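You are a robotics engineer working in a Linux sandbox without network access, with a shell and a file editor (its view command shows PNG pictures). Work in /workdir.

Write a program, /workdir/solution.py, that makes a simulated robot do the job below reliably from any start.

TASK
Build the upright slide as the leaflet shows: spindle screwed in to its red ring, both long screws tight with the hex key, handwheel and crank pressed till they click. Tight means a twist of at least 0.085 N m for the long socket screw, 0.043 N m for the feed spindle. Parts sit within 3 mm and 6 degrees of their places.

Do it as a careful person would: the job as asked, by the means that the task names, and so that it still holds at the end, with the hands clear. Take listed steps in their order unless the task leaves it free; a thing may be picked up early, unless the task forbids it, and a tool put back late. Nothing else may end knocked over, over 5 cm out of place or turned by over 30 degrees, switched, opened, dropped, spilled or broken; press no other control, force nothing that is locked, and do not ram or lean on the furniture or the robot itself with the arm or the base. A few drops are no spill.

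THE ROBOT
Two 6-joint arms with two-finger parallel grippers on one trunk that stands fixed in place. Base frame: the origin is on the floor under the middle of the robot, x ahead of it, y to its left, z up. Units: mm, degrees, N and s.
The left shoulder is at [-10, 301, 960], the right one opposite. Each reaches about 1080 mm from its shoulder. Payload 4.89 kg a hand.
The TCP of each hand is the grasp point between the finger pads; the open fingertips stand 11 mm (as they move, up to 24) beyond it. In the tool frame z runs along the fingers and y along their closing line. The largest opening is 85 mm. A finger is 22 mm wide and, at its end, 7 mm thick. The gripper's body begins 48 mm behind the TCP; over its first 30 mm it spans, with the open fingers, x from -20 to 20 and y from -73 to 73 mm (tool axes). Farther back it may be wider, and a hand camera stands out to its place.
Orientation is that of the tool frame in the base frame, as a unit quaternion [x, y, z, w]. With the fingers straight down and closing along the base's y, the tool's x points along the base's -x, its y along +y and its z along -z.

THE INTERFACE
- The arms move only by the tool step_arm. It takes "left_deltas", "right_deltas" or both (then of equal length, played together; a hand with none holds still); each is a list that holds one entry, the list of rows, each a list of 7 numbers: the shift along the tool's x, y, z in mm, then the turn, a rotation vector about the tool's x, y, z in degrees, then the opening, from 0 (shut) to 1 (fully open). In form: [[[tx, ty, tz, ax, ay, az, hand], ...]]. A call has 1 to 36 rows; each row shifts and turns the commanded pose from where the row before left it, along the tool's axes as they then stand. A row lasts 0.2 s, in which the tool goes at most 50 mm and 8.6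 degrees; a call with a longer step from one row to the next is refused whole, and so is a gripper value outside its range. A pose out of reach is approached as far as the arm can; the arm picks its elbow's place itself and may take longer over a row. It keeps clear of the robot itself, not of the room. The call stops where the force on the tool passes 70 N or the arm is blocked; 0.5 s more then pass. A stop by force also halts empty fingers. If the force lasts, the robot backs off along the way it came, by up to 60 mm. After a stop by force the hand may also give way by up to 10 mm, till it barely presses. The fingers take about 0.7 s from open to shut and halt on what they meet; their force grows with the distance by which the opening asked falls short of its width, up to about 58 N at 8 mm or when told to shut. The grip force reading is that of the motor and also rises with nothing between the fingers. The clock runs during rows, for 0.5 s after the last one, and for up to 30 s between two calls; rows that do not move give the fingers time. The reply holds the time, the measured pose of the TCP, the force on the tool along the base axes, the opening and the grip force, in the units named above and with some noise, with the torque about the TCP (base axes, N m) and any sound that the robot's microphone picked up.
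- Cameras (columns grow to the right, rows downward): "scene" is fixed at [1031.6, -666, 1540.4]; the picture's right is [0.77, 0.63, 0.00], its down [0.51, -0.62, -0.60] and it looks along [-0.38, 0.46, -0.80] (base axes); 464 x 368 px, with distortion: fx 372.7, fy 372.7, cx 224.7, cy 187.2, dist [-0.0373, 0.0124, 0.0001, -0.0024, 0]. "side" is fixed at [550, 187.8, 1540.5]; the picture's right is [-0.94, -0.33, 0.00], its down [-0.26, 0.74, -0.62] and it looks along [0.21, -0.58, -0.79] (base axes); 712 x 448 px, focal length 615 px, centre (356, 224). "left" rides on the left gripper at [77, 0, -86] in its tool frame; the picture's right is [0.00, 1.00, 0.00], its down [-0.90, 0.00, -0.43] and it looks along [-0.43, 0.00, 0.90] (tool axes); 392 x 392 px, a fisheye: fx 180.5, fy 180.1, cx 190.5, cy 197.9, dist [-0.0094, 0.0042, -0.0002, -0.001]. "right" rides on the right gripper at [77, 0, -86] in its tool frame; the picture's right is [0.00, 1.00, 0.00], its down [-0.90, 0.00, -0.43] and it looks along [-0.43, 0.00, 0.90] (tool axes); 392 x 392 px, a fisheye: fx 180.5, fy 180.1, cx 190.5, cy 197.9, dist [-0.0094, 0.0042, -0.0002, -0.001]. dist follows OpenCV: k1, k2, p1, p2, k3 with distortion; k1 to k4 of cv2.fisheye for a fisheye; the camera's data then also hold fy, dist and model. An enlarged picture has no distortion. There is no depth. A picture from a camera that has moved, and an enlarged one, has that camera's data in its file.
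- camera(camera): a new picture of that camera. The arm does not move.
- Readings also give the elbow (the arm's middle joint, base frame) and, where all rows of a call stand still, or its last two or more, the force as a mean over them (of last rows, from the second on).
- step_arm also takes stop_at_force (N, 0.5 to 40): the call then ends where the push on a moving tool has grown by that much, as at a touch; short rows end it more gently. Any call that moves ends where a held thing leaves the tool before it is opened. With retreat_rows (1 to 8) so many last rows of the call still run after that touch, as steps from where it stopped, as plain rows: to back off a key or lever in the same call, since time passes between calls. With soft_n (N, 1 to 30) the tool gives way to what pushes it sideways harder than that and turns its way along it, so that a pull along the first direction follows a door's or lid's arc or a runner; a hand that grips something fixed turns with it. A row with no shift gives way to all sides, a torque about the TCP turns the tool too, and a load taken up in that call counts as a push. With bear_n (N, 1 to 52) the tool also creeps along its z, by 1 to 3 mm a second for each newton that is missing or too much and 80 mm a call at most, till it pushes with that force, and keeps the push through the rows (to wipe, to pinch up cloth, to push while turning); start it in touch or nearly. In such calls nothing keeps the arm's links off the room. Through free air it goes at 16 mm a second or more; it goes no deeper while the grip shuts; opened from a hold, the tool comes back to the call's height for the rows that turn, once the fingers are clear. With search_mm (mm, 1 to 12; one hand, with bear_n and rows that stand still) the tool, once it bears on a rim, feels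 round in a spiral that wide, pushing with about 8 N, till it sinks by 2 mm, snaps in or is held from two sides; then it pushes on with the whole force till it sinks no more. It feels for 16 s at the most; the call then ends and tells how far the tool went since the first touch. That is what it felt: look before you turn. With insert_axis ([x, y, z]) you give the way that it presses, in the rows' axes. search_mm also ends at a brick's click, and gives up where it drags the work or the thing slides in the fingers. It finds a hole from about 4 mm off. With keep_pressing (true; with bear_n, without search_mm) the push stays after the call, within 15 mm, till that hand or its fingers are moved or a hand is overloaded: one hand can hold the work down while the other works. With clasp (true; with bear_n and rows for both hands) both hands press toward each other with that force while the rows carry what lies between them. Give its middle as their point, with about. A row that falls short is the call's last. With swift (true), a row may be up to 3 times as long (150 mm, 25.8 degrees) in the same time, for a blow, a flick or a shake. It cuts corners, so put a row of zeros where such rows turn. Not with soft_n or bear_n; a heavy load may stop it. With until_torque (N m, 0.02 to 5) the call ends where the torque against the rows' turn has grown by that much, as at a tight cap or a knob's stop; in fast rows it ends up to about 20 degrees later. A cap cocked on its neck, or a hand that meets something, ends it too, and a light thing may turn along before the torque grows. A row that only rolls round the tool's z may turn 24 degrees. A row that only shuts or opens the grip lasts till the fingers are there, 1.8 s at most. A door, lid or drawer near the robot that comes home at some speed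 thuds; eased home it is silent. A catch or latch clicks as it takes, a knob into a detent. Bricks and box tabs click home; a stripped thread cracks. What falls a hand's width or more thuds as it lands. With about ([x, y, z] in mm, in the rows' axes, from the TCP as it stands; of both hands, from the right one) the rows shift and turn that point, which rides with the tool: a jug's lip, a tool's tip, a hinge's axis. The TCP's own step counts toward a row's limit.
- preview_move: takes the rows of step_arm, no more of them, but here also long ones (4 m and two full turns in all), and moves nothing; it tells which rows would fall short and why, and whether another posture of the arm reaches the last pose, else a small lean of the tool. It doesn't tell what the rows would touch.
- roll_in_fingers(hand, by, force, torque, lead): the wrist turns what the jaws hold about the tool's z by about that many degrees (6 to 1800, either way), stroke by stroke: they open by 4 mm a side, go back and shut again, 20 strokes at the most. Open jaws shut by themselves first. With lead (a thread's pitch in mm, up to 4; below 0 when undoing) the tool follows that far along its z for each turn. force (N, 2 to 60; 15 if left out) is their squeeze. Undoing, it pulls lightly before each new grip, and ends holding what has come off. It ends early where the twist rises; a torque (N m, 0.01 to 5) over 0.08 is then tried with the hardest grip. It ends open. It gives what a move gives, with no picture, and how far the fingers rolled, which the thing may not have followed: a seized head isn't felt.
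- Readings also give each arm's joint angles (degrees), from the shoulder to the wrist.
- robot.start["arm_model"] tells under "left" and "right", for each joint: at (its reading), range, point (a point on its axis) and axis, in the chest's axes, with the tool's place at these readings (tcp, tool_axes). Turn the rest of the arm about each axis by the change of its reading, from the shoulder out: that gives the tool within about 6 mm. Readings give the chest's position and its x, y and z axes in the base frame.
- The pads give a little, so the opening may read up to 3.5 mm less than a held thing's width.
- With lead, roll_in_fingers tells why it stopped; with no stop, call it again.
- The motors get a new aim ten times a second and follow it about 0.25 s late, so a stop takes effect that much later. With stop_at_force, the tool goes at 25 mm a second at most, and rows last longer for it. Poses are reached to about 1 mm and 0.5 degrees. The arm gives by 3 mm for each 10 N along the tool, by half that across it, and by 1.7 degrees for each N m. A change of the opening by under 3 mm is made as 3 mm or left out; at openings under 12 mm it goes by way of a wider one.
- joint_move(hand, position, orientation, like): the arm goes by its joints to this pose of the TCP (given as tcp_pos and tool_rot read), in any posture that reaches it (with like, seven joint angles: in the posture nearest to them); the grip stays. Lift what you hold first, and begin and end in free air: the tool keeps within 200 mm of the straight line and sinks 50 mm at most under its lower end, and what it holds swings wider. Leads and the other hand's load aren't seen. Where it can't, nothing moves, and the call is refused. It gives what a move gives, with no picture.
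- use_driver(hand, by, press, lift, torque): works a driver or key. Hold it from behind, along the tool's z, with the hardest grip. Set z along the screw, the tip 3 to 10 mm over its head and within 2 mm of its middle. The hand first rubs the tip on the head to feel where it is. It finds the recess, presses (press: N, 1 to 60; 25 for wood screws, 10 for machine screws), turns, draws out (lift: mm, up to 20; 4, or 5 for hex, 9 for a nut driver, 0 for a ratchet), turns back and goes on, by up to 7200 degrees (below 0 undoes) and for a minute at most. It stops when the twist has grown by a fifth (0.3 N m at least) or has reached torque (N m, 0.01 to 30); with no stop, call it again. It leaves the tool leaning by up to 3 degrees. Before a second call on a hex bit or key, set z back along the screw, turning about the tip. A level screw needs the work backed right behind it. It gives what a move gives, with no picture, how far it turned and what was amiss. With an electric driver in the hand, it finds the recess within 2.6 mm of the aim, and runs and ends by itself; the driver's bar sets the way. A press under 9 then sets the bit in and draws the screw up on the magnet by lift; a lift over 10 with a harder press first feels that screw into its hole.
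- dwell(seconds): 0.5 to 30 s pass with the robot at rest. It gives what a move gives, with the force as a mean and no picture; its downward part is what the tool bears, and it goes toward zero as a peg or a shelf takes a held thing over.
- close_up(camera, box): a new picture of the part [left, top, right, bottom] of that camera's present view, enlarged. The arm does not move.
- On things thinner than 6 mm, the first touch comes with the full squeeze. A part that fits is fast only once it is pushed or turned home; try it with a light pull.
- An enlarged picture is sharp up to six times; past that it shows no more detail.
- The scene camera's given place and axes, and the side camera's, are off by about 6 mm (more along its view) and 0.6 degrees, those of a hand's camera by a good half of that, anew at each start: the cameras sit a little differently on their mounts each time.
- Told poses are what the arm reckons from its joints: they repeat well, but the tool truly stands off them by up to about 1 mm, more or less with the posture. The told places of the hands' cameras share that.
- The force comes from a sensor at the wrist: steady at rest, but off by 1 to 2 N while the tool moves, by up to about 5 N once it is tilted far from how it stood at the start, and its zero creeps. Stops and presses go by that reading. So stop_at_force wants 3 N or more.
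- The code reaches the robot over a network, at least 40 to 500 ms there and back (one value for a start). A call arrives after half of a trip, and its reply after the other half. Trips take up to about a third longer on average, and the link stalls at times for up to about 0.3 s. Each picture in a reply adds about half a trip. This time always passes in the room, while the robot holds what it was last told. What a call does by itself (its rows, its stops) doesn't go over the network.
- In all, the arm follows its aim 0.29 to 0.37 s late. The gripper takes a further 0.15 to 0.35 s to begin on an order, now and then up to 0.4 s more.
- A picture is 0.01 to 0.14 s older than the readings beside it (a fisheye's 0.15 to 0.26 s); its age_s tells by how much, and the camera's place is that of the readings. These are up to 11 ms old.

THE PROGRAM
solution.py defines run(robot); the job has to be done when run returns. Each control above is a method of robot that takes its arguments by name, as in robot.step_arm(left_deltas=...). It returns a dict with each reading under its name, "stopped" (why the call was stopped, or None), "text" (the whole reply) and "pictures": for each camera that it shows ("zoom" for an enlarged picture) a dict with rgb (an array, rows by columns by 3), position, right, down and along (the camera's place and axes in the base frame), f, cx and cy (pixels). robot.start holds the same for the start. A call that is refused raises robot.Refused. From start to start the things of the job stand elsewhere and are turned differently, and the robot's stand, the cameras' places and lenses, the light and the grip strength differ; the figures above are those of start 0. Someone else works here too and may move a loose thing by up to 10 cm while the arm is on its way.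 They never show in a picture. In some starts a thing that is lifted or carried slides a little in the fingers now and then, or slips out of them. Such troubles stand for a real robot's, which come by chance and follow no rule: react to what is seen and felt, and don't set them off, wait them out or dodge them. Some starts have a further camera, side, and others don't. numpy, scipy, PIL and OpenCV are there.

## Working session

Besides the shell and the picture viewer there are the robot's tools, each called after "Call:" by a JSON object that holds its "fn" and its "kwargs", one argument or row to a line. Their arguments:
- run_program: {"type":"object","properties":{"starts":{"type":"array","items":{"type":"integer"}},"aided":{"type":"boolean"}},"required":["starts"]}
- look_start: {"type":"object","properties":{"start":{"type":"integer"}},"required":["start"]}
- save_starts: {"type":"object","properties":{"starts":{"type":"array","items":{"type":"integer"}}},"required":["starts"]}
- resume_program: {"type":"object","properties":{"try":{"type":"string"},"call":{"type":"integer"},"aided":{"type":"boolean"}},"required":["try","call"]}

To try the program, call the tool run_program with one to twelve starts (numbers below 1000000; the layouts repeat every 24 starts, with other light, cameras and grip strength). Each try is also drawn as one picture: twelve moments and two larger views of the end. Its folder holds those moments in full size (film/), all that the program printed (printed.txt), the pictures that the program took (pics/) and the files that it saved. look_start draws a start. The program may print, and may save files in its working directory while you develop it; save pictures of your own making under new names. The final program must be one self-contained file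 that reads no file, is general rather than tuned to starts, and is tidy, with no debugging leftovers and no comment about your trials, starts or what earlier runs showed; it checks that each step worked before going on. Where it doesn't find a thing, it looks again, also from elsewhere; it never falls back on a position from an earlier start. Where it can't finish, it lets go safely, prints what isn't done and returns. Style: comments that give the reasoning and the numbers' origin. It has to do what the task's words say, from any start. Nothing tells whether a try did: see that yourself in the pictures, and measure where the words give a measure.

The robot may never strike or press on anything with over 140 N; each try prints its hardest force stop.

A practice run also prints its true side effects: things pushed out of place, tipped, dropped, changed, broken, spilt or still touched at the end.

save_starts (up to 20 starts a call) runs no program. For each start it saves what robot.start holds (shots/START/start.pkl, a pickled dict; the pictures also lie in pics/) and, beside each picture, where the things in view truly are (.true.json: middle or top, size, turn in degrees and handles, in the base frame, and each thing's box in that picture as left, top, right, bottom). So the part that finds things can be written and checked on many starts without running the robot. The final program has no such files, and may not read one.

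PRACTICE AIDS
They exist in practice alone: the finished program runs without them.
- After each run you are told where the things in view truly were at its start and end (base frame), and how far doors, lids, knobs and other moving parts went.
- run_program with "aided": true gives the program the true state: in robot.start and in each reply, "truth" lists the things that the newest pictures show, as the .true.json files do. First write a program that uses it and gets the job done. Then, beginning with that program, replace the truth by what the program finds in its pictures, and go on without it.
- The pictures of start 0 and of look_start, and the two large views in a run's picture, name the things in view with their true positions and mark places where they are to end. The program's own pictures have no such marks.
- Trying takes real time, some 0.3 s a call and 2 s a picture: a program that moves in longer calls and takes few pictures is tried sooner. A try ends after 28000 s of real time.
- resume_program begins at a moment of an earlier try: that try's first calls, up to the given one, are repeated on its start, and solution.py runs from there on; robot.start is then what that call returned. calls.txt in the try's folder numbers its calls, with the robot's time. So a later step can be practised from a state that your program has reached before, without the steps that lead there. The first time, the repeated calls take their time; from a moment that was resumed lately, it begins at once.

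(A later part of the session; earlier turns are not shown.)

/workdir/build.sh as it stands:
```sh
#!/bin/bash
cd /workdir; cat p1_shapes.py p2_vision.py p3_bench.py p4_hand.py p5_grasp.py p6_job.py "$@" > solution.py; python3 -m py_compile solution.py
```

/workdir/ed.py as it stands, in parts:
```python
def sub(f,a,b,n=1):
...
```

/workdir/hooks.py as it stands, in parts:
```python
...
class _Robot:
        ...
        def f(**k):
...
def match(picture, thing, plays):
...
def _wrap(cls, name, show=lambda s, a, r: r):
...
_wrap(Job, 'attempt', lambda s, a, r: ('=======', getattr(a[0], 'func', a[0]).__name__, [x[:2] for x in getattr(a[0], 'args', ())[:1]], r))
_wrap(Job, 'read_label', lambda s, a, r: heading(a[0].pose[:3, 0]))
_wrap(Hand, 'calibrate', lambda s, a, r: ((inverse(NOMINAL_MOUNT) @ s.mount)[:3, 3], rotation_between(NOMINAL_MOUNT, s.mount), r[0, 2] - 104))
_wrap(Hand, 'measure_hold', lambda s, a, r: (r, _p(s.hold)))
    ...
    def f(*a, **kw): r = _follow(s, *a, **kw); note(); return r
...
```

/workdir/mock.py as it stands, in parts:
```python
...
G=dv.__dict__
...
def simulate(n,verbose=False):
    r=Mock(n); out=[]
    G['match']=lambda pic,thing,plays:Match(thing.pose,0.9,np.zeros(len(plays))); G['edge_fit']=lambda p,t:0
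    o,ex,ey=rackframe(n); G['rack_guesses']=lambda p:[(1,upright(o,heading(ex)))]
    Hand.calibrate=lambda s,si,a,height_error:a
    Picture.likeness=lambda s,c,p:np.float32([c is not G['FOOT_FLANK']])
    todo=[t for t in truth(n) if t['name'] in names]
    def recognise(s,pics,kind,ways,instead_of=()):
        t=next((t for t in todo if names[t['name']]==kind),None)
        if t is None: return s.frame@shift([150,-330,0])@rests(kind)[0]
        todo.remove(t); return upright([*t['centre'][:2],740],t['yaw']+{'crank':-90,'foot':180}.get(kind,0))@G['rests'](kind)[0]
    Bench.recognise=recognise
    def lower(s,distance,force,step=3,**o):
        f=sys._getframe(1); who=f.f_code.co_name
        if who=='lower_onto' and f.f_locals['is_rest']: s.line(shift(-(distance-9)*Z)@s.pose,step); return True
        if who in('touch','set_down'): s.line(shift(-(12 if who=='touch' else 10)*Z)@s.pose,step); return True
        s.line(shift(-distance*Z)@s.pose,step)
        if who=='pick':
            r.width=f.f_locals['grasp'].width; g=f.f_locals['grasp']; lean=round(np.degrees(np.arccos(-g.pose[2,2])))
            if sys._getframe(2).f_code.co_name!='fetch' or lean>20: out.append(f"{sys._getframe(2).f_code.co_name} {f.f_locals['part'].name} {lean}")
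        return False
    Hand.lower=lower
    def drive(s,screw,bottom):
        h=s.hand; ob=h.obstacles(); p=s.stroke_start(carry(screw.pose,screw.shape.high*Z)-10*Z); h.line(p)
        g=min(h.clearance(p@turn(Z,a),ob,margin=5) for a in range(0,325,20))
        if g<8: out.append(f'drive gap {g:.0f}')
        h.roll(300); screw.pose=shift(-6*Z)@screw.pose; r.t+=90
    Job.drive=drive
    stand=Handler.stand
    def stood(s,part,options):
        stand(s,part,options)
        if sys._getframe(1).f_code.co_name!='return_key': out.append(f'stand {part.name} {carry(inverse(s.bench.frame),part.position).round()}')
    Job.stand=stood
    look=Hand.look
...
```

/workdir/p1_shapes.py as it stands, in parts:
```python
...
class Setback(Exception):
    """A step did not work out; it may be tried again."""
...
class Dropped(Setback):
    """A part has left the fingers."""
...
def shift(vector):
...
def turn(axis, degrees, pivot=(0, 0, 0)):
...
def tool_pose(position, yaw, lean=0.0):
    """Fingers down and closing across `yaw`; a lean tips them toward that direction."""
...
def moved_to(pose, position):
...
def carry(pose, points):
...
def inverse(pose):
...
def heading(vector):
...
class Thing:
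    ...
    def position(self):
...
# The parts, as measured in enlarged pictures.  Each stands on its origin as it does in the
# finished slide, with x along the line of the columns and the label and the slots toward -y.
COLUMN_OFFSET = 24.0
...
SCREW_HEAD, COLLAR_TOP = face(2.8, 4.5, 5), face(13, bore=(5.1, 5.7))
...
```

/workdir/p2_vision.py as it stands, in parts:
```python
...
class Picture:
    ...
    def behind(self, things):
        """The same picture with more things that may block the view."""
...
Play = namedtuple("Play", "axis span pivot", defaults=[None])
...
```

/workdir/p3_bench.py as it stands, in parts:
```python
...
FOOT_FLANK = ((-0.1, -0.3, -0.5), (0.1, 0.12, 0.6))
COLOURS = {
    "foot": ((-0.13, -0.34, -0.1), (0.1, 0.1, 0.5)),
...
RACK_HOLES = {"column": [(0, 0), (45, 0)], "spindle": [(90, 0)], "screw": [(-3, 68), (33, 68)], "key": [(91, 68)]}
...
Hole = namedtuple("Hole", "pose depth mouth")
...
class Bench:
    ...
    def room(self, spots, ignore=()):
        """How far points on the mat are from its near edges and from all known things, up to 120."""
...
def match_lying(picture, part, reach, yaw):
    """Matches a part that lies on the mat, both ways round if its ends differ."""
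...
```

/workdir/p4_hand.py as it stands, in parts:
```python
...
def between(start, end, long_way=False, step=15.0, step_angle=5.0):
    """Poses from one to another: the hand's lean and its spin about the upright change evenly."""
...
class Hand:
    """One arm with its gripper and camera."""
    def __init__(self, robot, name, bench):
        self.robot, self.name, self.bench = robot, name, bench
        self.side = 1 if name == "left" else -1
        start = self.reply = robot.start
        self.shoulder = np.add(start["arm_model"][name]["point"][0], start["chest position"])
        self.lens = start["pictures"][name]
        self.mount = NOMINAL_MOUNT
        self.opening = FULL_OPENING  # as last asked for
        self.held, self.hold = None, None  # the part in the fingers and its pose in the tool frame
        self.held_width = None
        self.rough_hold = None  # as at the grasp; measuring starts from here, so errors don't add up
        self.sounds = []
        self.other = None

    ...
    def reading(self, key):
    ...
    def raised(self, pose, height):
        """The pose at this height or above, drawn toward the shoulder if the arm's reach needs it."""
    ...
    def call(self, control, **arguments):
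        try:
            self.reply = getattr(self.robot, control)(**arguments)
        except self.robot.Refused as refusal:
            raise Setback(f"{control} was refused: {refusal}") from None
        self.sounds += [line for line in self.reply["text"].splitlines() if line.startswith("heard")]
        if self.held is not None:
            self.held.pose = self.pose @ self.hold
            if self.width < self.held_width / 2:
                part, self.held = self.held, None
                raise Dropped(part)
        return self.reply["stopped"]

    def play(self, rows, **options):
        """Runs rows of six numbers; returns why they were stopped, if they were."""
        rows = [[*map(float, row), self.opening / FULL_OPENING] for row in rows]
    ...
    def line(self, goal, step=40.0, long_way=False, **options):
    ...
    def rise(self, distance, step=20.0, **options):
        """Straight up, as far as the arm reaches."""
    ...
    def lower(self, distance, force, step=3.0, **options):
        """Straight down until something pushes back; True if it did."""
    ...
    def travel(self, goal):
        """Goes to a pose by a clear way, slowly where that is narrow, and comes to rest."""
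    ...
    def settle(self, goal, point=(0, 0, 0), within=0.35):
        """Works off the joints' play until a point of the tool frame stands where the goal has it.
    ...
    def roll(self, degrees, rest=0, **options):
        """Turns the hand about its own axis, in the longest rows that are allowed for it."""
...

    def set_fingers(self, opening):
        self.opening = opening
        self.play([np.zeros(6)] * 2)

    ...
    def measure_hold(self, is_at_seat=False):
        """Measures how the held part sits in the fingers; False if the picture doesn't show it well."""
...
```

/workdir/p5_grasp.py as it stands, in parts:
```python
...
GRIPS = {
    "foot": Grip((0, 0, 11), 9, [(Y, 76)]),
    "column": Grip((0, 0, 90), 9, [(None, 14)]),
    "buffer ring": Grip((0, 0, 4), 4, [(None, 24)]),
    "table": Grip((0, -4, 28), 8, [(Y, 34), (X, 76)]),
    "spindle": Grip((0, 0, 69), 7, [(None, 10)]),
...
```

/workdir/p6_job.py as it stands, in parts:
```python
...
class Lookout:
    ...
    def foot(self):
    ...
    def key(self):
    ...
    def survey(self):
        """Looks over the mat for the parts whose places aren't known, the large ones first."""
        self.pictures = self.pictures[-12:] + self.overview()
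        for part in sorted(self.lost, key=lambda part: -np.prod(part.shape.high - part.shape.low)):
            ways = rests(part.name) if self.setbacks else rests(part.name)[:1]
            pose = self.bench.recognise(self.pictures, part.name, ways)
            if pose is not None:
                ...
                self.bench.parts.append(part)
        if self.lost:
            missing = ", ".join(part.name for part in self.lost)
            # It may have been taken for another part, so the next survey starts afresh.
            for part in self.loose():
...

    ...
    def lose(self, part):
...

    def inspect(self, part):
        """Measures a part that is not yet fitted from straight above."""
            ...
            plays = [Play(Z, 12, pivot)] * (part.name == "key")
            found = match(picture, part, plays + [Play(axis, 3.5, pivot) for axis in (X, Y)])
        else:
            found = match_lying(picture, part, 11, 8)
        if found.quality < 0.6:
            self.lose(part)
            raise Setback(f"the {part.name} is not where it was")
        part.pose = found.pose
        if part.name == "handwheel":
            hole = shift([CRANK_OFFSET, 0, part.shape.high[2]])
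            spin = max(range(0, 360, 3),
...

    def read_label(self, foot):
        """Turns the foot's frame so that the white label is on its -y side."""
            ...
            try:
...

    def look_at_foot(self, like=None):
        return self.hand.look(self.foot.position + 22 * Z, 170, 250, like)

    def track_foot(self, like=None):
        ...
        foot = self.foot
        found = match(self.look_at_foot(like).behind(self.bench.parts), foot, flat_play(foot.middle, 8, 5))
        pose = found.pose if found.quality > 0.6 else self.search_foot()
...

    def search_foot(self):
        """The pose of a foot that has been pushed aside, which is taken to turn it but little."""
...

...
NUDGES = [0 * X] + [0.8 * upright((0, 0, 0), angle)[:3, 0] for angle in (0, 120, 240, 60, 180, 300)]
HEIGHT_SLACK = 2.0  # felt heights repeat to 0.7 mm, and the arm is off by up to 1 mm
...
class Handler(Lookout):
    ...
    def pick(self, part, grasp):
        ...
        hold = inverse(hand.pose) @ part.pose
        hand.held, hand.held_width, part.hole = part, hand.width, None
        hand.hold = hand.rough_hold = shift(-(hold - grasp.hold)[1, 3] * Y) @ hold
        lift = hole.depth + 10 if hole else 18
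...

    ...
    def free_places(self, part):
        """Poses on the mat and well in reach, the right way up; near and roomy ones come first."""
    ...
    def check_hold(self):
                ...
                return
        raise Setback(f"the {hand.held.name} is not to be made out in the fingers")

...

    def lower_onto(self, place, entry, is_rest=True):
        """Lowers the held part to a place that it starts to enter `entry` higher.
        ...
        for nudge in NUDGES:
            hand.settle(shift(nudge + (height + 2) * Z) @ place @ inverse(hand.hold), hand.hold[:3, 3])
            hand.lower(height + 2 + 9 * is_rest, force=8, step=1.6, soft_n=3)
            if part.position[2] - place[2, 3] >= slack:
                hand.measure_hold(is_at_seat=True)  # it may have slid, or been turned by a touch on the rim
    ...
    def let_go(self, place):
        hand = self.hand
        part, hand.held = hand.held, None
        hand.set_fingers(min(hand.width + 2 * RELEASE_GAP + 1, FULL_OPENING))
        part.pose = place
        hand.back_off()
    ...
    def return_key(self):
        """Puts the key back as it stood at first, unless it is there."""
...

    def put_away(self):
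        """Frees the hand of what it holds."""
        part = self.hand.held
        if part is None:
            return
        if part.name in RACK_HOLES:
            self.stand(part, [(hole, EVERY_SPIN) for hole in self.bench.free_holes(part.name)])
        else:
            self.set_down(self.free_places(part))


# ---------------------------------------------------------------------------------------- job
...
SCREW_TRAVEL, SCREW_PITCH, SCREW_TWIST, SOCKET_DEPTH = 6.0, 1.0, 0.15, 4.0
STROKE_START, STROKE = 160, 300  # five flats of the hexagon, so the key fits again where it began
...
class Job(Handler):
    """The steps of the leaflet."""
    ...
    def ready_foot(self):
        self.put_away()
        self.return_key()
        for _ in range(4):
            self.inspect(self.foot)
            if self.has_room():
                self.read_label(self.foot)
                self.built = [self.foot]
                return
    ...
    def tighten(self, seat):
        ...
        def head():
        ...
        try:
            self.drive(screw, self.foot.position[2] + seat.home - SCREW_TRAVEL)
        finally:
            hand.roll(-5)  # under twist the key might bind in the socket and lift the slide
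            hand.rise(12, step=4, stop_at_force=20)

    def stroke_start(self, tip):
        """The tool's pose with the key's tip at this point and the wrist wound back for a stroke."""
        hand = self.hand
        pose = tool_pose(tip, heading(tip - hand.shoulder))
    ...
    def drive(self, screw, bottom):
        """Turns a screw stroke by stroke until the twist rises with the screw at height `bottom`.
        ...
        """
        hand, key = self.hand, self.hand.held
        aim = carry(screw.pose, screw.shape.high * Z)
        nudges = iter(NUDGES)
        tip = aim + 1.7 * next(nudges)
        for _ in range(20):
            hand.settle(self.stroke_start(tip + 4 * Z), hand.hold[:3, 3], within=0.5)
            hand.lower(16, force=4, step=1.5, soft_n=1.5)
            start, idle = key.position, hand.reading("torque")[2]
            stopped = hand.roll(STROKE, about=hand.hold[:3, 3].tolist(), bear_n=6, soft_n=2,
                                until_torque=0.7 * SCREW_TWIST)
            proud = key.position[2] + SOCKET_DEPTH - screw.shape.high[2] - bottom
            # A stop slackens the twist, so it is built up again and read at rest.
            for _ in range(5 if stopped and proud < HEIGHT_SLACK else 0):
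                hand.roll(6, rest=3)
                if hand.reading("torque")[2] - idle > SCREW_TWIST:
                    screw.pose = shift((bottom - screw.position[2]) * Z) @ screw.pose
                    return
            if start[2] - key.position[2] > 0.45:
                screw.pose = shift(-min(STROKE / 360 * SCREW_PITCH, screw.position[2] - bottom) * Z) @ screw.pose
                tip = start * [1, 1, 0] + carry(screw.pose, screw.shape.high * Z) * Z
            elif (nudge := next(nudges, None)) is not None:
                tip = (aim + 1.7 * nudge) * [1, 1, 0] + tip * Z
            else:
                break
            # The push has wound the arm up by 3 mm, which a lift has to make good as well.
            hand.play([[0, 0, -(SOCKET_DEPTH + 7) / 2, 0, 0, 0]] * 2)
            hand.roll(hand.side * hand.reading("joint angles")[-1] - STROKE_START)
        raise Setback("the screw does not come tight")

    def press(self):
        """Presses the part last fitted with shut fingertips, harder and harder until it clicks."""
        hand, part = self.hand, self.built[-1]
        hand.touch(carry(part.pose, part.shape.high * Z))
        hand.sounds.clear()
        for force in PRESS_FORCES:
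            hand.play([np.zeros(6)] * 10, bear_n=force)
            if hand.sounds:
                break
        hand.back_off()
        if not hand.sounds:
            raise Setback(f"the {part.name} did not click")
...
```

Call:
{"fn": "resume_program", "kwargs": {
  "try": "030_start87",
  "call": 412,
  "aided": true
}}

```text
start 87: the program ran to its end; ended at 1023 s after 1 calls; force stops 0; side effects: slide tie b is still touched; picture: runs/037_start87/film.png
truly, at the start (base frame, mm): slide foot middle [934.0, -276.0, 751.0], turned -73.0 degrees; guide column middle [785.0, -140.0, 794.0], turned -90.0 degrees; red buffer ring middle [735.0, -368.0, 744.0], turned 96.0 degrees; guide column middle [830.0, -140.0, 794.0], turned -90.0 degrees; red buffer ring middle [754.0, -280.0, 744.0], turned -72.0 degrees; slide table middle [763.0, -198.0, 761.0], turned 24.0 degrees; thrust ring middle [914.0, -14.0, 743.0], turned -57.0 degrees; head plate middle [960.0, -523.0, 748.0], turned 5.0 degrees; graduated collar middle [830.0, -294.0, 746.0], turned -38.0 degrees; long socket screw middle [784.0, -72.0, 806.0], turned -90.0 degrees; long socket screw middle [820.0, -72.0, 806.0], turned -90.0 degrees; feed spindle middle [875.0, -140.0, 786.0], turned -90.0 degrees; slide handwheel middle [819.0, -378.0, 748.0], turned 137.0 degrees; crank handle middle [1020.0, -118.0, 746.0], turned -12.0 degrees; stepped shaft middle [780.0, 40.0, 774.0], turned -90.0 degrees; flanged bush middle [770.0, 200.0, 747.0], turned -90.0 degrees
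truly, at the end (base frame, mm): slide foot middle [926.0, -425.0, 751.0], turned -150.0 degrees; guide column middle [891.0, -366.0, 760.0], turned 60.0 degrees; red buffer ring middle [835.0, -377.0, 761.0], turned 55.0 degrees; guide column middle [866.0, -408.0, 772.0], turned -124.0 degrees; red buffer ring middle [1032.0, -390.0, 744.0], turned 114.0 degrees; slide table middle [873.0, -381.0, 768.0], turned -138.0 degrees; thrust ring middle [912.0, -422.0, 778.0], turned 56.0 degrees; head plate middle [920.0, -429.0, 782.0], turned 45.0 degrees; graduated collar middle [830.0, -294.0, 746.0], turned -38.0 degrees; long socket screw middle [930.0, -405.0, 776.0], turned -70.0 degrees; long socket screw middle [820.0, -72.0, 848.0], turned -90.0 degrees; feed spindle middle [910.0, -419.0, 778.0], turned 25.0 degrees; slide handwheel middle [807.0, -365.0, 748.0], turned 136.0 degrees; crank handle middle [1020.0, -118.0, 746.0], turned -12.0 degrees; blue hex key middle [876.0, -71.0, 797.0], turned -90.0 degrees; black shaft middle [850.0, 40.0, 777.0], turned -90.0 degrees
start [822.3, -72.2, 923.0] [-0.2, -0.5, -0.2] 9.6 
    screw [930.0, -405.0, 776.0] 73; screw [820.0, -72.0, 848.0] 2;
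['time: 1022.1', 'stops so far: 1, the hardest at 147 N']
    screw [930.0, -405.0, 776.0] 73; screw [820.0, -72.0, 848.0] 2;
```

```bash
cd /workdir; cat > e8.py <<'EOF'
from ed import *
J='p6_job.py'
# the foot is the same both ways round
between(J,'    def read_label(self, foot):','    def look_at_foot(','')
sub(J,'''                self.read_label(self.foot)
''','''                # The foot is labelled on both sides, so the slots may as well face the robot.
                if self.foot.pose[:3, 1] @ (self.foot.position - self.hand.shoulder) < 0:
                    self.foot.pose = self.foot.pose @ turn(Z, 180)
''')
between('p3_bench.py','LABEL = ','COLOURS = {','')
sub('p1_shapes.py',"columns and the label and the slots toward -y.","columns and the table's slots toward -y.")
# things that have been pushed
sub(J,'''            found = match(picture, part, plays + [Play(axis, 3.5, pivot) for axis in (X, Y)])
        else:
            found = match_lying(picture, part, 11, 8)
        if found.quality < 0.6:
            self.lose(part)
            raise Setback(f"the {part.name} is not where it was")
        part.pose = found.pose
''','''            found = match(picture, part, plays + [Play(axis, 3.5, pivot) for axis in (X, Y)])
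            pose = found.pose if found.quality > 0.6 else None
        else:
            pose = self.find_again(picture, part)
        if pose is None:
            self.lose(part)
            raise Setback(f"the {part.name} is not where it was")
        part.pose = pose
''')
sub(J,'''    def inspect(self, part):''','''    def find_again(self, picture, part):
        """The pose of a part that lies on the mat near where it was, or None."""
        found = match_lying(picture, part, 10, 8)
        if found.quality < 0.9:
            found = max(found, match_lying(picture, part, 30, 15), key=lambda found: found.quality)
        # A block that has been pushed along itself still has three quarters of its edges in
        # line.  Only once it has been searched for in vain is a low quality put down to the light.
        return found.pose if found.quality > (0.8 if self.tries < 2 else 0.6) else None

    def inspect(self, part):''')
between(J,'        found = match(self.look_at_foot(like)','    def search_foot','''        pose = self.find_again(self.look_at_foot(like).behind(self.bench.parts), foot)
        motion = (self.search_foot() if pose is None else pose) @ inverse(foot.pose)
        for part in self.built:
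            part.pose = motion @ part.pose

''')
# long ways down
sub(J,'''            hand.settle(shift(nudge + (height + 2) * Z) @ place @ inverse(hand.hold), hand.hold[:3, 3])
            hand.lower(height + 2 + 9 * is_rest, force=8, step=1.6, soft_n=3)
''','''            hand.settle(shift(nudge + (height + 2) * Z) @ place @ inverse(hand.hold), hand.hold[:3, 3])
            self.descend(shift(nudge - 9 * is_rest * Z) @ place)
''')
sub(J,'''    def lower_onto(''','''    def descend(self, goal):
        """Lowers the held part toward a pose until it is felt.

        Over a long way the arm drifts by enough to lean the loose slide, so that is taken in
        stages, each of which brings the gripped spot back into line.
        """
        hand, part = self.hand, self.hand.held
        spot, aside = GRIPS[part.name].spot, 0 * X
        distance = part.position[2] - goal[2, 3]
        stages = int(distance / 30) + 1
        for _ in range(stages):
            if hand.line(shift(aside - distance / stages * Z) @ hand.pose, 1.6, stop_at_force=8, soft_n=3):
                return
            aside = (carry(goal, spot) - carry(part.pose, spot)) * [1, 1, 0]

    def lower_onto(''')
sub(J,'''        part, hand.held = hand.held, None
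        hand.set_fingers(min(''','''        part, hand.held = hand.held, None
        hand.pause()  # a part that is let go while it still rocks may jump
        hand.set_fingers(min(''')
sub('p4_hand.py','''    def set_fingers(self, opening):''','''    def pause(self):
        self.play([np.zeros(6)] * 5)

    def set_fingers(self, opening):''')
# a part that has turned in the fingers
sub('p4_hand.py','''                raise Dropped(part)
''','''                raise Dropped(part)
            if abs(self.width - self.held_width) > 2.5 and not self.is_askew:
                self.is_askew = True
                raise Setback(f"the {self.held.name} has turned in the fingers")
''')
sub('p4_hand.py','''        self.held_width = None
''','''        self.held_width = None
        self.is_askew = False  # whether the held part sits in some way that can't be measured
''')
sub(J,'''        raise Setback(f"the {hand.held.name} is not to be made out in the fingers")''','''        hand.is_askew = True
        raise Setback(f"the {hand.held.name} is not to be made out in the fingers")''')
sub(J,'''        hand.held, hand.held_width, part.hole = part, hand.width, None
''','''        hand.held, hand.held_width, hand.is_askew, part.hole = part, hand.width, False, None
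''')
sub(J,'''        if part is None:
            return
        if part.name in RACK_HOLES:
''','''        if part is None:
            return
        if self.hand.is_askew:
            self.shed()
        elif part is self.key:
            self.return_key()
        elif part.name in RACK_HOLES:
''')
sub(J,'''    def put_away(self):''','''    def shed(self):
        """Lays the held part on the mat by feel, from a height at which it clears all else."""
        hand, part = self.hand, self.hand.held
        places = self.free_places(part)
        if not places:
            raise Setback(f"no room to put the {part.name} down")
        spot = max((place[:3, 3] for place in places), key=lambda spot: self.bench.room(spot, [part]))
        hand.rise(self.bench.height + 300 - hand.pose[2, 3], stop_at_force=10)
        hand.travel(tool_pose(spot * [1, 1, 0] + hand.pose[2, 3] * Z, heading(spot - hand.shoulder)))
        hand.lower(hand.pose[2, 3] - self.bench.height, force=5)
        self.let_go(part.pose)
        self.lose(part)

    def put_away(self):''')
sub(J,'''                if self.lost:
                    self.survey()
''','''                if self.hand and self.hand.is_askew:
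                    self.put_away()
                if self.lost:
                    self.survey()
''')
sub(J,'''        self.put_away()
        self.hand.travel(self.hand.raised(self.hand.pose, self.bench.height + 300))''','''        self.put_away()
        self.return_key()
        self.hand.travel(self.hand.raised(self.hand.pose, self.bench.height + 300))''')
# the key
between(J,'        try:\n            self.drive(','    def stroke_start(','''        try:
            self.drive(screw, self.foot.position[2] + seat.home - SCREW_TRAVEL)
        except Dropped:
            pose = moved_to(key.pose, head() - SOCKET_DEPTH * Z)
            self.origin = pose, Hole(pose, SOCKET_DEPTH, SCREW_HEAD)  # it may well stand in the socket
            raise

''')
between(J,'        hand, key = self.hand, self.hand.held\n        aim = carry(screw','    def press(self):','''        hand, key = self.hand, self.hand.held
        aim = tip = carry(screw.pose, screw.shape.high * Z)
        nudges = iter(NUDGES[1:])
        for _ in range(24):
            hand.settle(self.stroke_start(tip + 4 * Z), hand.hold[:3, 3], within=0.5)
            hand.lower(18, force=4, step=1.5, soft_n=1.5)
            start, idle = key.position, hand.reading("torque")[2]
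            stopped = hand.roll(STROKE, about=hand.hold[:3, 3].tolist(), bear_n=6, soft_n=2,
                                until_torque=0.7 * SCREW_TWIST)
            sunk = start[2] - key.position[2]
            is_tight = stopped and self.pull_tight(bottom + screw.shape.high[2], idle)
            if is_tight or sunk > 0.45:
                left = (screw.position[2] - bottom) * (not is_tight) - STROKE / 360 * SCREW_PITCH
                screw.pose = shift((bottom + max(left, 0) - screw.position[2]) * Z) @ screw.pose
            top = max(screw.position[2] + screw.shape.high[2], key.position[2] + SOCKET_DEPTH)
            self.draw_key(top)
            if is_tight:
                return
            nudge = 0 * X if sunk > 0.45 else next(nudges, None)
            if nudge is None:
                break
            tip = (start if sunk > 0.45 else aim + 1.7 * nudge) * [1, 1, 0] + top * Z
            hand.roll(hand.side * hand.reading("joint angles")[-1] - STROKE_START)
        raise Setback("the screw does not come tight")

    def pull_tight(self, top, idle):
        """After a stroke has been stopped: whether the screw's head is down at `top` and bears the twist."""
        hand = self.hand
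        hand.measure_hold(is_at_seat=True)
        is_tight = False
        if hand.held.position[2] + SOCKET_DEPTH - top < HEIGHT_SLACK:
            # A stop slackens the twist, so it is built up again and read at rest.
            for _ in range(5):
                hand.roll(6, rest=3)
                is_tight = hand.reading("torque")[2] - idle > SCREW_TWIST
                if is_tight:
                    break
        hand.roll(-5)  # under twist the key might bind in the socket and lift the slide
        return is_tight

    def draw_key(self, top):
        """Lifts the key's tip clear of a screw's head, however far the key slides in the fingers."""
        hand = self.hand
        for _ in range(4):
            lacking = top + 4 - hand.held.position[2]
            if lacking < 1.5:
                return
            # The push has wound the arm up by 3 mm, which the lift has to make good as well.
            hand.play([[0, 0, -(lacking + 3) / 2, 0, 0, 0]] * 2)
            hand.measure_hold(is_at_seat=True)

''')
sub('hooks.py',"_wrap(Job, 'read_label', lambda s, a, r: heading(a[0].pose[:3, 0]))\n","_wrap(Job, 'pull_tight'); _wrap(Job, 'shed')\n")
sub('mock.py',"Picture.likeness=lambda s,c,p:np.float32([c is not G['FOOT_FLANK']])","Picture.likeness=lambda s,c,p:np.float32([1])")
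sub('mock.py',"""        if who=='lower_onto' and f.f_locals['is_rest']: s.line(shift(-(distance-9)*Z)@s.pose,step); return True
""","")
sub('mock.py',"    Hand.lower=lower\n","""    Hand.lower=lower
    def descend(s,goal):
        s.hand.line(shift((goal[2,3]+9*sys._getframe(1).f_locals['is_rest']-s.hand.held.position[2])*Z)@s.hand.pose,1.6)
    Job.descend=descend
""")
sub('mock.py',"h.roll(300); screw.pose","h.roll(300); h.rise(14); screw.pose")
EOF
python3 e8.py; ./build.sh hooks.py; python3 mock.py 0 15; grep -h -E "stop_at_force': 8" runs/030_*/log.txt | grep -o " w [0-9.]*" | sort -k2 -n | uniq -c | awk '{printf "%s(%s) ",$3,$1}'; grep -h "pick (" runs/030_*/log.txt | sed -E "s/.*pick \('([a-z ]+)'.*'w', ([0-9.]+).*/\1 \2/" | sort | uniq -c | tr -s ' \n' ' '
```

```text
0 | >>The upright slide is built. | 440 calls 94 pics 1100s cpu 24
15 | move foot 0 | move head plate 15 | move crank 55 | stand key [ -37. -280.    0.] | move thrust ring 15 | >>The upright slide is built. | 569 calls 112 pics 1371s cpu 45
8.0(6) 8.4(2) 9.5(5) 9.6(7) 9.7(16) 9.9(3) 10.0(4) 10.1(1) 12.8(3) 12.9(1) 13.2(1) 13.3(1) 13.4(1) 13.6(5) 13.9(1) 14.0(1) 14.1(2) 19.2(2) 19.4(1) 19.6(1) 20.0(1) 20.1(1) 22.8(2) 23.0(2) 23.1(4) 23.5(8) 23.7(2) 23.8(2) 24.0(2) 24.1(2) 24.8(1) 24.9(1) 25.3(1) 25.6(1) 31.9(2) 32.0(4) 33.8(2) 33.9(2) 34.0(4) 34.1(4) 51.9(1) 53.0(1) 53.1(1) 53.9(1) 67.5(1) 67.8(2) 68.0(8)  1 buffer ring 22.7 1 buffer ring 22.8 1 buffer ring 23.0 2 buffer ring 23.1 4 buffer ring 23.5 1 buffer ring 23.7 1 buffer ring 23.8 1 buffer ring 24.0 1 buffer ring 24.1 1 collar 24.8 1 collar 24.9 1 collar 25.3 1 collar 25.6 1 column 13.2 1 column 13.3 1 column 13.4 4 column 13.6 1 column 13.9 2 column 14.0 2 column 14.1 5 crank 12.8 1 crank 12.9 1 crank 13.2 1 foot 75.9 2 foot 76.0 1 handwheel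 51.9 1 handwheel 53.0 1 handwheel 53.9 1 handwheel 54.1 2 head plate 31.9 5 head plate 32.0 2 head plate 76.0 3 key 67.8 8 key 68.0 1 screw 10.0 1 screw 6.4 2 screw 9.5 2 screw 9.6 6 screw 9.7 1 spindle 10.0 1 spindle 10.1 1 spindle 9.6 3 spindle 9.9 1 table 33.8 1 table 33.9 3 table 34.0 3 table 34.1 3 thrust ring 19.2 1 thrust ring 19.4 1 thrust ring 19.6 1 thrust ring 20.0 1 thrust ring 20.1 1 thrust ring 20.2 
```

```bash
cd /workdir; ls; wc -l p?_*.py; cat build.sh; cat hooks.py
```

```text
__pycache__
a1.py
a10.py
a11.py
a12.py
a2.py
a3.py
a4.py
a5.py
a6.py
a7.py
a8.py
a9.py
an1.py
an2.py
base.py
build.sh
d1.py
d18.py
d2.py
d21.py
d22.py
d23.py
d24.py
d25.py
data.pkl
dbg1.py
dbg2.py
dv.py
e1.py
e2.py
e3.py
e4.py
e5.py
e6.py
e7.py
e8.py
ed.py
fake.py
holdset.py
hooks.py
lay.py
mk.sh
mock.py
mockall.sh
p1_shapes.py
p2_vision.py
p3_bench.py
p4_hand.py
p5_grasp.py
p6_job.py
pics
plan_test.py
r025.py
runs
sheet.py
shots
solution.py
start0
stats.py
t1.py
t_h2.py
t_h3.py
t_seat.py
t_sunk.py
t_survey.py
tmp
tools.py
v.py
x1.py
x2.py
x3.py
x4.py
   310 p1_shapes.py
   254 p2_vision.py
   165 p3_bench.py
   460 p4_hand.py
    97 p5_grasp.py
   803 p6_job.py
  2089 total
#!/bin/bash
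cd /workdir; cat p1_shapes.py p2_vision.py p3_bench.py p4_hand.py p5_grasp.py p6_job.py "$@" > solution.py; python3 -m py_compile solution.py


# ---- development hooks (never part of the final program)
import pickle as _pk, time as _time, traceback as _tb, sys as _sys
_LOG = open('log.txt', 'w'); _N = [0]; _R = {}; _KEEP = []
np.set_printoptions(precision=2, suppress=True, linewidth=220)
def _log(*a):
    print(f"[{_R.get('t', 0):6.1f}|{_R.get('n', 0):3d}]", *a, file=_LOG); _LOG.flush()
_print = print
def print(*a, **k):
    _print(*a, **k)
    if 'file' not in k: _log('##', *a)
class _Robot:
    def __init__(s, r): s._r = r; s.start = r.start; s.Refused = r.Refused
    def __getattr__(s, name):
        def f(**k):
            r = getattr(s._r, name)(**k); _R['n'] = _R.get('n', 0) + 1; _R['t'] = r.get('time', _R.get('t', 0))
            if r.get('truth'): _R['truth'] = r['truth']
            h = _R.get('hand')
            if h and name not in ('close_up', 'camera') and (set(k) - {h + '_deltas'} or r['stopped'] or 'heard' in r['text']):
                _log('   ', name, {a: b for a, b in k.items() if 'deltas' not in a and a != 'hand'}, r[h + '_tcp_pos'], 'F', r[h + '_ft_force'], 'T', r[h + '_torque'], 'w', r[h + '_gripper_width'], (r['stopped'] or '')[:70],
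                     *[l for l in r['text'].split('\n') if not l.startswith(('left', 'right', 'time', 'chest', 'stopped'))])
            return r
        return f
def _truth(p):
    T = [t for t in _R.get('truth', []) if 'centre' in t]
    if not T: return ''
    t = min(T, key=lambda t: length(np.array(t['centre']) - p))
    return f"truth {t['name']} {np.array(t['centre']) - p} tilt {t.get('tilt')}" if length(np.array(t['centre']) - p) < 15 else ''
_match = match
def match(picture, thing, plays):
    m = _match(picture, thing, plays); who = _sys._getframe(1).f_code.co_name
    if who == 'match_held': return m
    if who == '<genexpr>' or who == 'match_lying':
        f = _sys._getframe(1)
        while f.f_code.co_name in ('<genexpr>', 'match_lying'): f = f.f_back
        who = f.f_code.co_name
    if who in ('recognise', 'sight'): return m
    _record(picture, thing, plays, m, who); return m
_match_held = match_held
def match_held(picture, part, spot, free):
    m = _match_held(picture, part, spot, free); _record(picture, part, [], m, 'hold' if free else 'seat'); return m
def _record(picture, thing, plays, m, who):
    _N[0] += 1; name = thing.name or 'face'
    _log(f"  match{_N[0]} {who} {name} q{m.quality:.2f}", m.amounts, m.pose[:3, 3], _truth(Thing(thing.shape, m.pose).middle) if thing.name else '')
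    try:
        was = thing.pose; thing.pose = m.pose; o = Outline(picture, thing, [Play(X, 1)], np.zeros(1)); thing.pose = was
        im = (255 * (np.asarray(picture.lens['rgb']) / 255.) ** 0.7).astype(np.uint8)
        if len(o.points):
            px, n, _ = o.at(np.zeros(1))
            for p, st in zip(px, picture.edge_strength(px, n, 1)): cv2.circle(im, tuple(int(v) for v in np.round(p)), 0, (255, 255, 0) if st > 0.25 else (255, 0, 255), -1)
        cv2.putText(im, f"{_N[0]} {who} {name} {m.quality:.2f}", (3, 14), 0, 0.5, (255, 255, 255))
        cv2.imwrite(f'm{_N[0]:03d}.jpg', im[..., ::-1], [1, 92])
        sh = lambda s: next((k for k, v in SHAPES.items() if v is s), None) or vars(s)
        _pk.dump(dict(who=who, lens=picture.lens, pose=picture.pose, tool=picture.tool, name=thing.name, shape=vars(thing.shape), start=was, found=m.pose, plays=[tuple(p) for p in plays],
                      blockers=[(vars(b.shape), b.pose) for b in picture.blockers if b is not thing]), open(f'm{_N[0]:03d}.pkl', 'wb'))
    except Exception: _log(_tb.format_exc())
    return m
def _wrap(cls, name, show=lambda s, a, r: r):
    old = getattr(cls, name)
    def new(s, *a, **k):
        if cls is Job and s.hand: _R['hand'] = s.hand.name
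        t = _time.process_time()
        try: r = old(s, *a, **k)
        except Setback as e: _log(name, 'RAISED', e); raise
        _log(name, show(s, a, r), f'cpu {_time.process_time() - t:.1f}'); return r
    setattr(cls, name, new)
def _p(T): return None if T is None else f"{T[:3, 3]} z{T[:3, 2]} yaw {heading(-T[:3, 0]):.0f}"
_wrap(Job, 'pick', lambda s, a, r: (a[0].name, _p(a[1].pose), a[1].opening, 'w', s.hand.width, 'hold', _p(s.hand.hold)))
_wrap(Job, 'survey', lambda s, a, r: [(p.name, p.middle.round().tolist()) for p in s.bench.parts if not p.hole and p not in s.built])
_wrap(Job, 'lower_onto', lambda s, a, r: ('miss', s.hand.held.position - a[0][:3, 3]))
_wrap(Hand, 'touch'); _wrap(Job, 'relocate', lambda s, a, r: (a[0].name, a[0].middle)); _wrap(Job, 'stand', lambda s, a, r: (a[0].name, a[0].middle))
_wrap(Job, 'attempt', lambda s, a, r: ('=======', getattr(a[0], 'func', a[0]).__name__, [x[:2] for x in getattr(a[0], 'args', ())[:1]], r))
_wrap(Job, 'pull_tight'); _wrap(Job, 'shed')
_wrap(Hand, 'calibrate', lambda s, a, r: ((inverse(NOMINAL_MOUNT) @ s.mount)[:3, 3], rotation_between(NOMINAL_MOUNT, s.mount), r[0, 2] - 104))
_wrap(Hand, 'measure_hold', lambda s, a, r: (r, _p(s.hold)))
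_wrap(Hand, 'look', lambda s, a, r: f"tilt {np.degrees(np.arccos((r.eye - a[0])[2] / length(r.eye - a[0]))):.0f} dist {length(r.eye - a[0]):.0f} f {r.lens['f']:.0f}")
_settle, _follow = Hand.settle, Hand.follow
def _s(s, goal, point=(0, 0, 0), **k):
    out = []
    def note(): out.append(f"{carry(goal, point) - carry(s.pose, point)} {length(rotation_between(s.pose, goal)):.2f}")
    def f(*a, **kw): r = _follow(s, *a, **kw); note(); return r
    note(); s.follow = f
    try: _settle(s, goal, point, **k)
    finally: del s.follow; _log('  settle', *out)
Hand.settle = _s
_run = run
def run(robot):
    try: _run(_Robot(robot))
    except Exception: _log(_tb.format_exc()); raise
```

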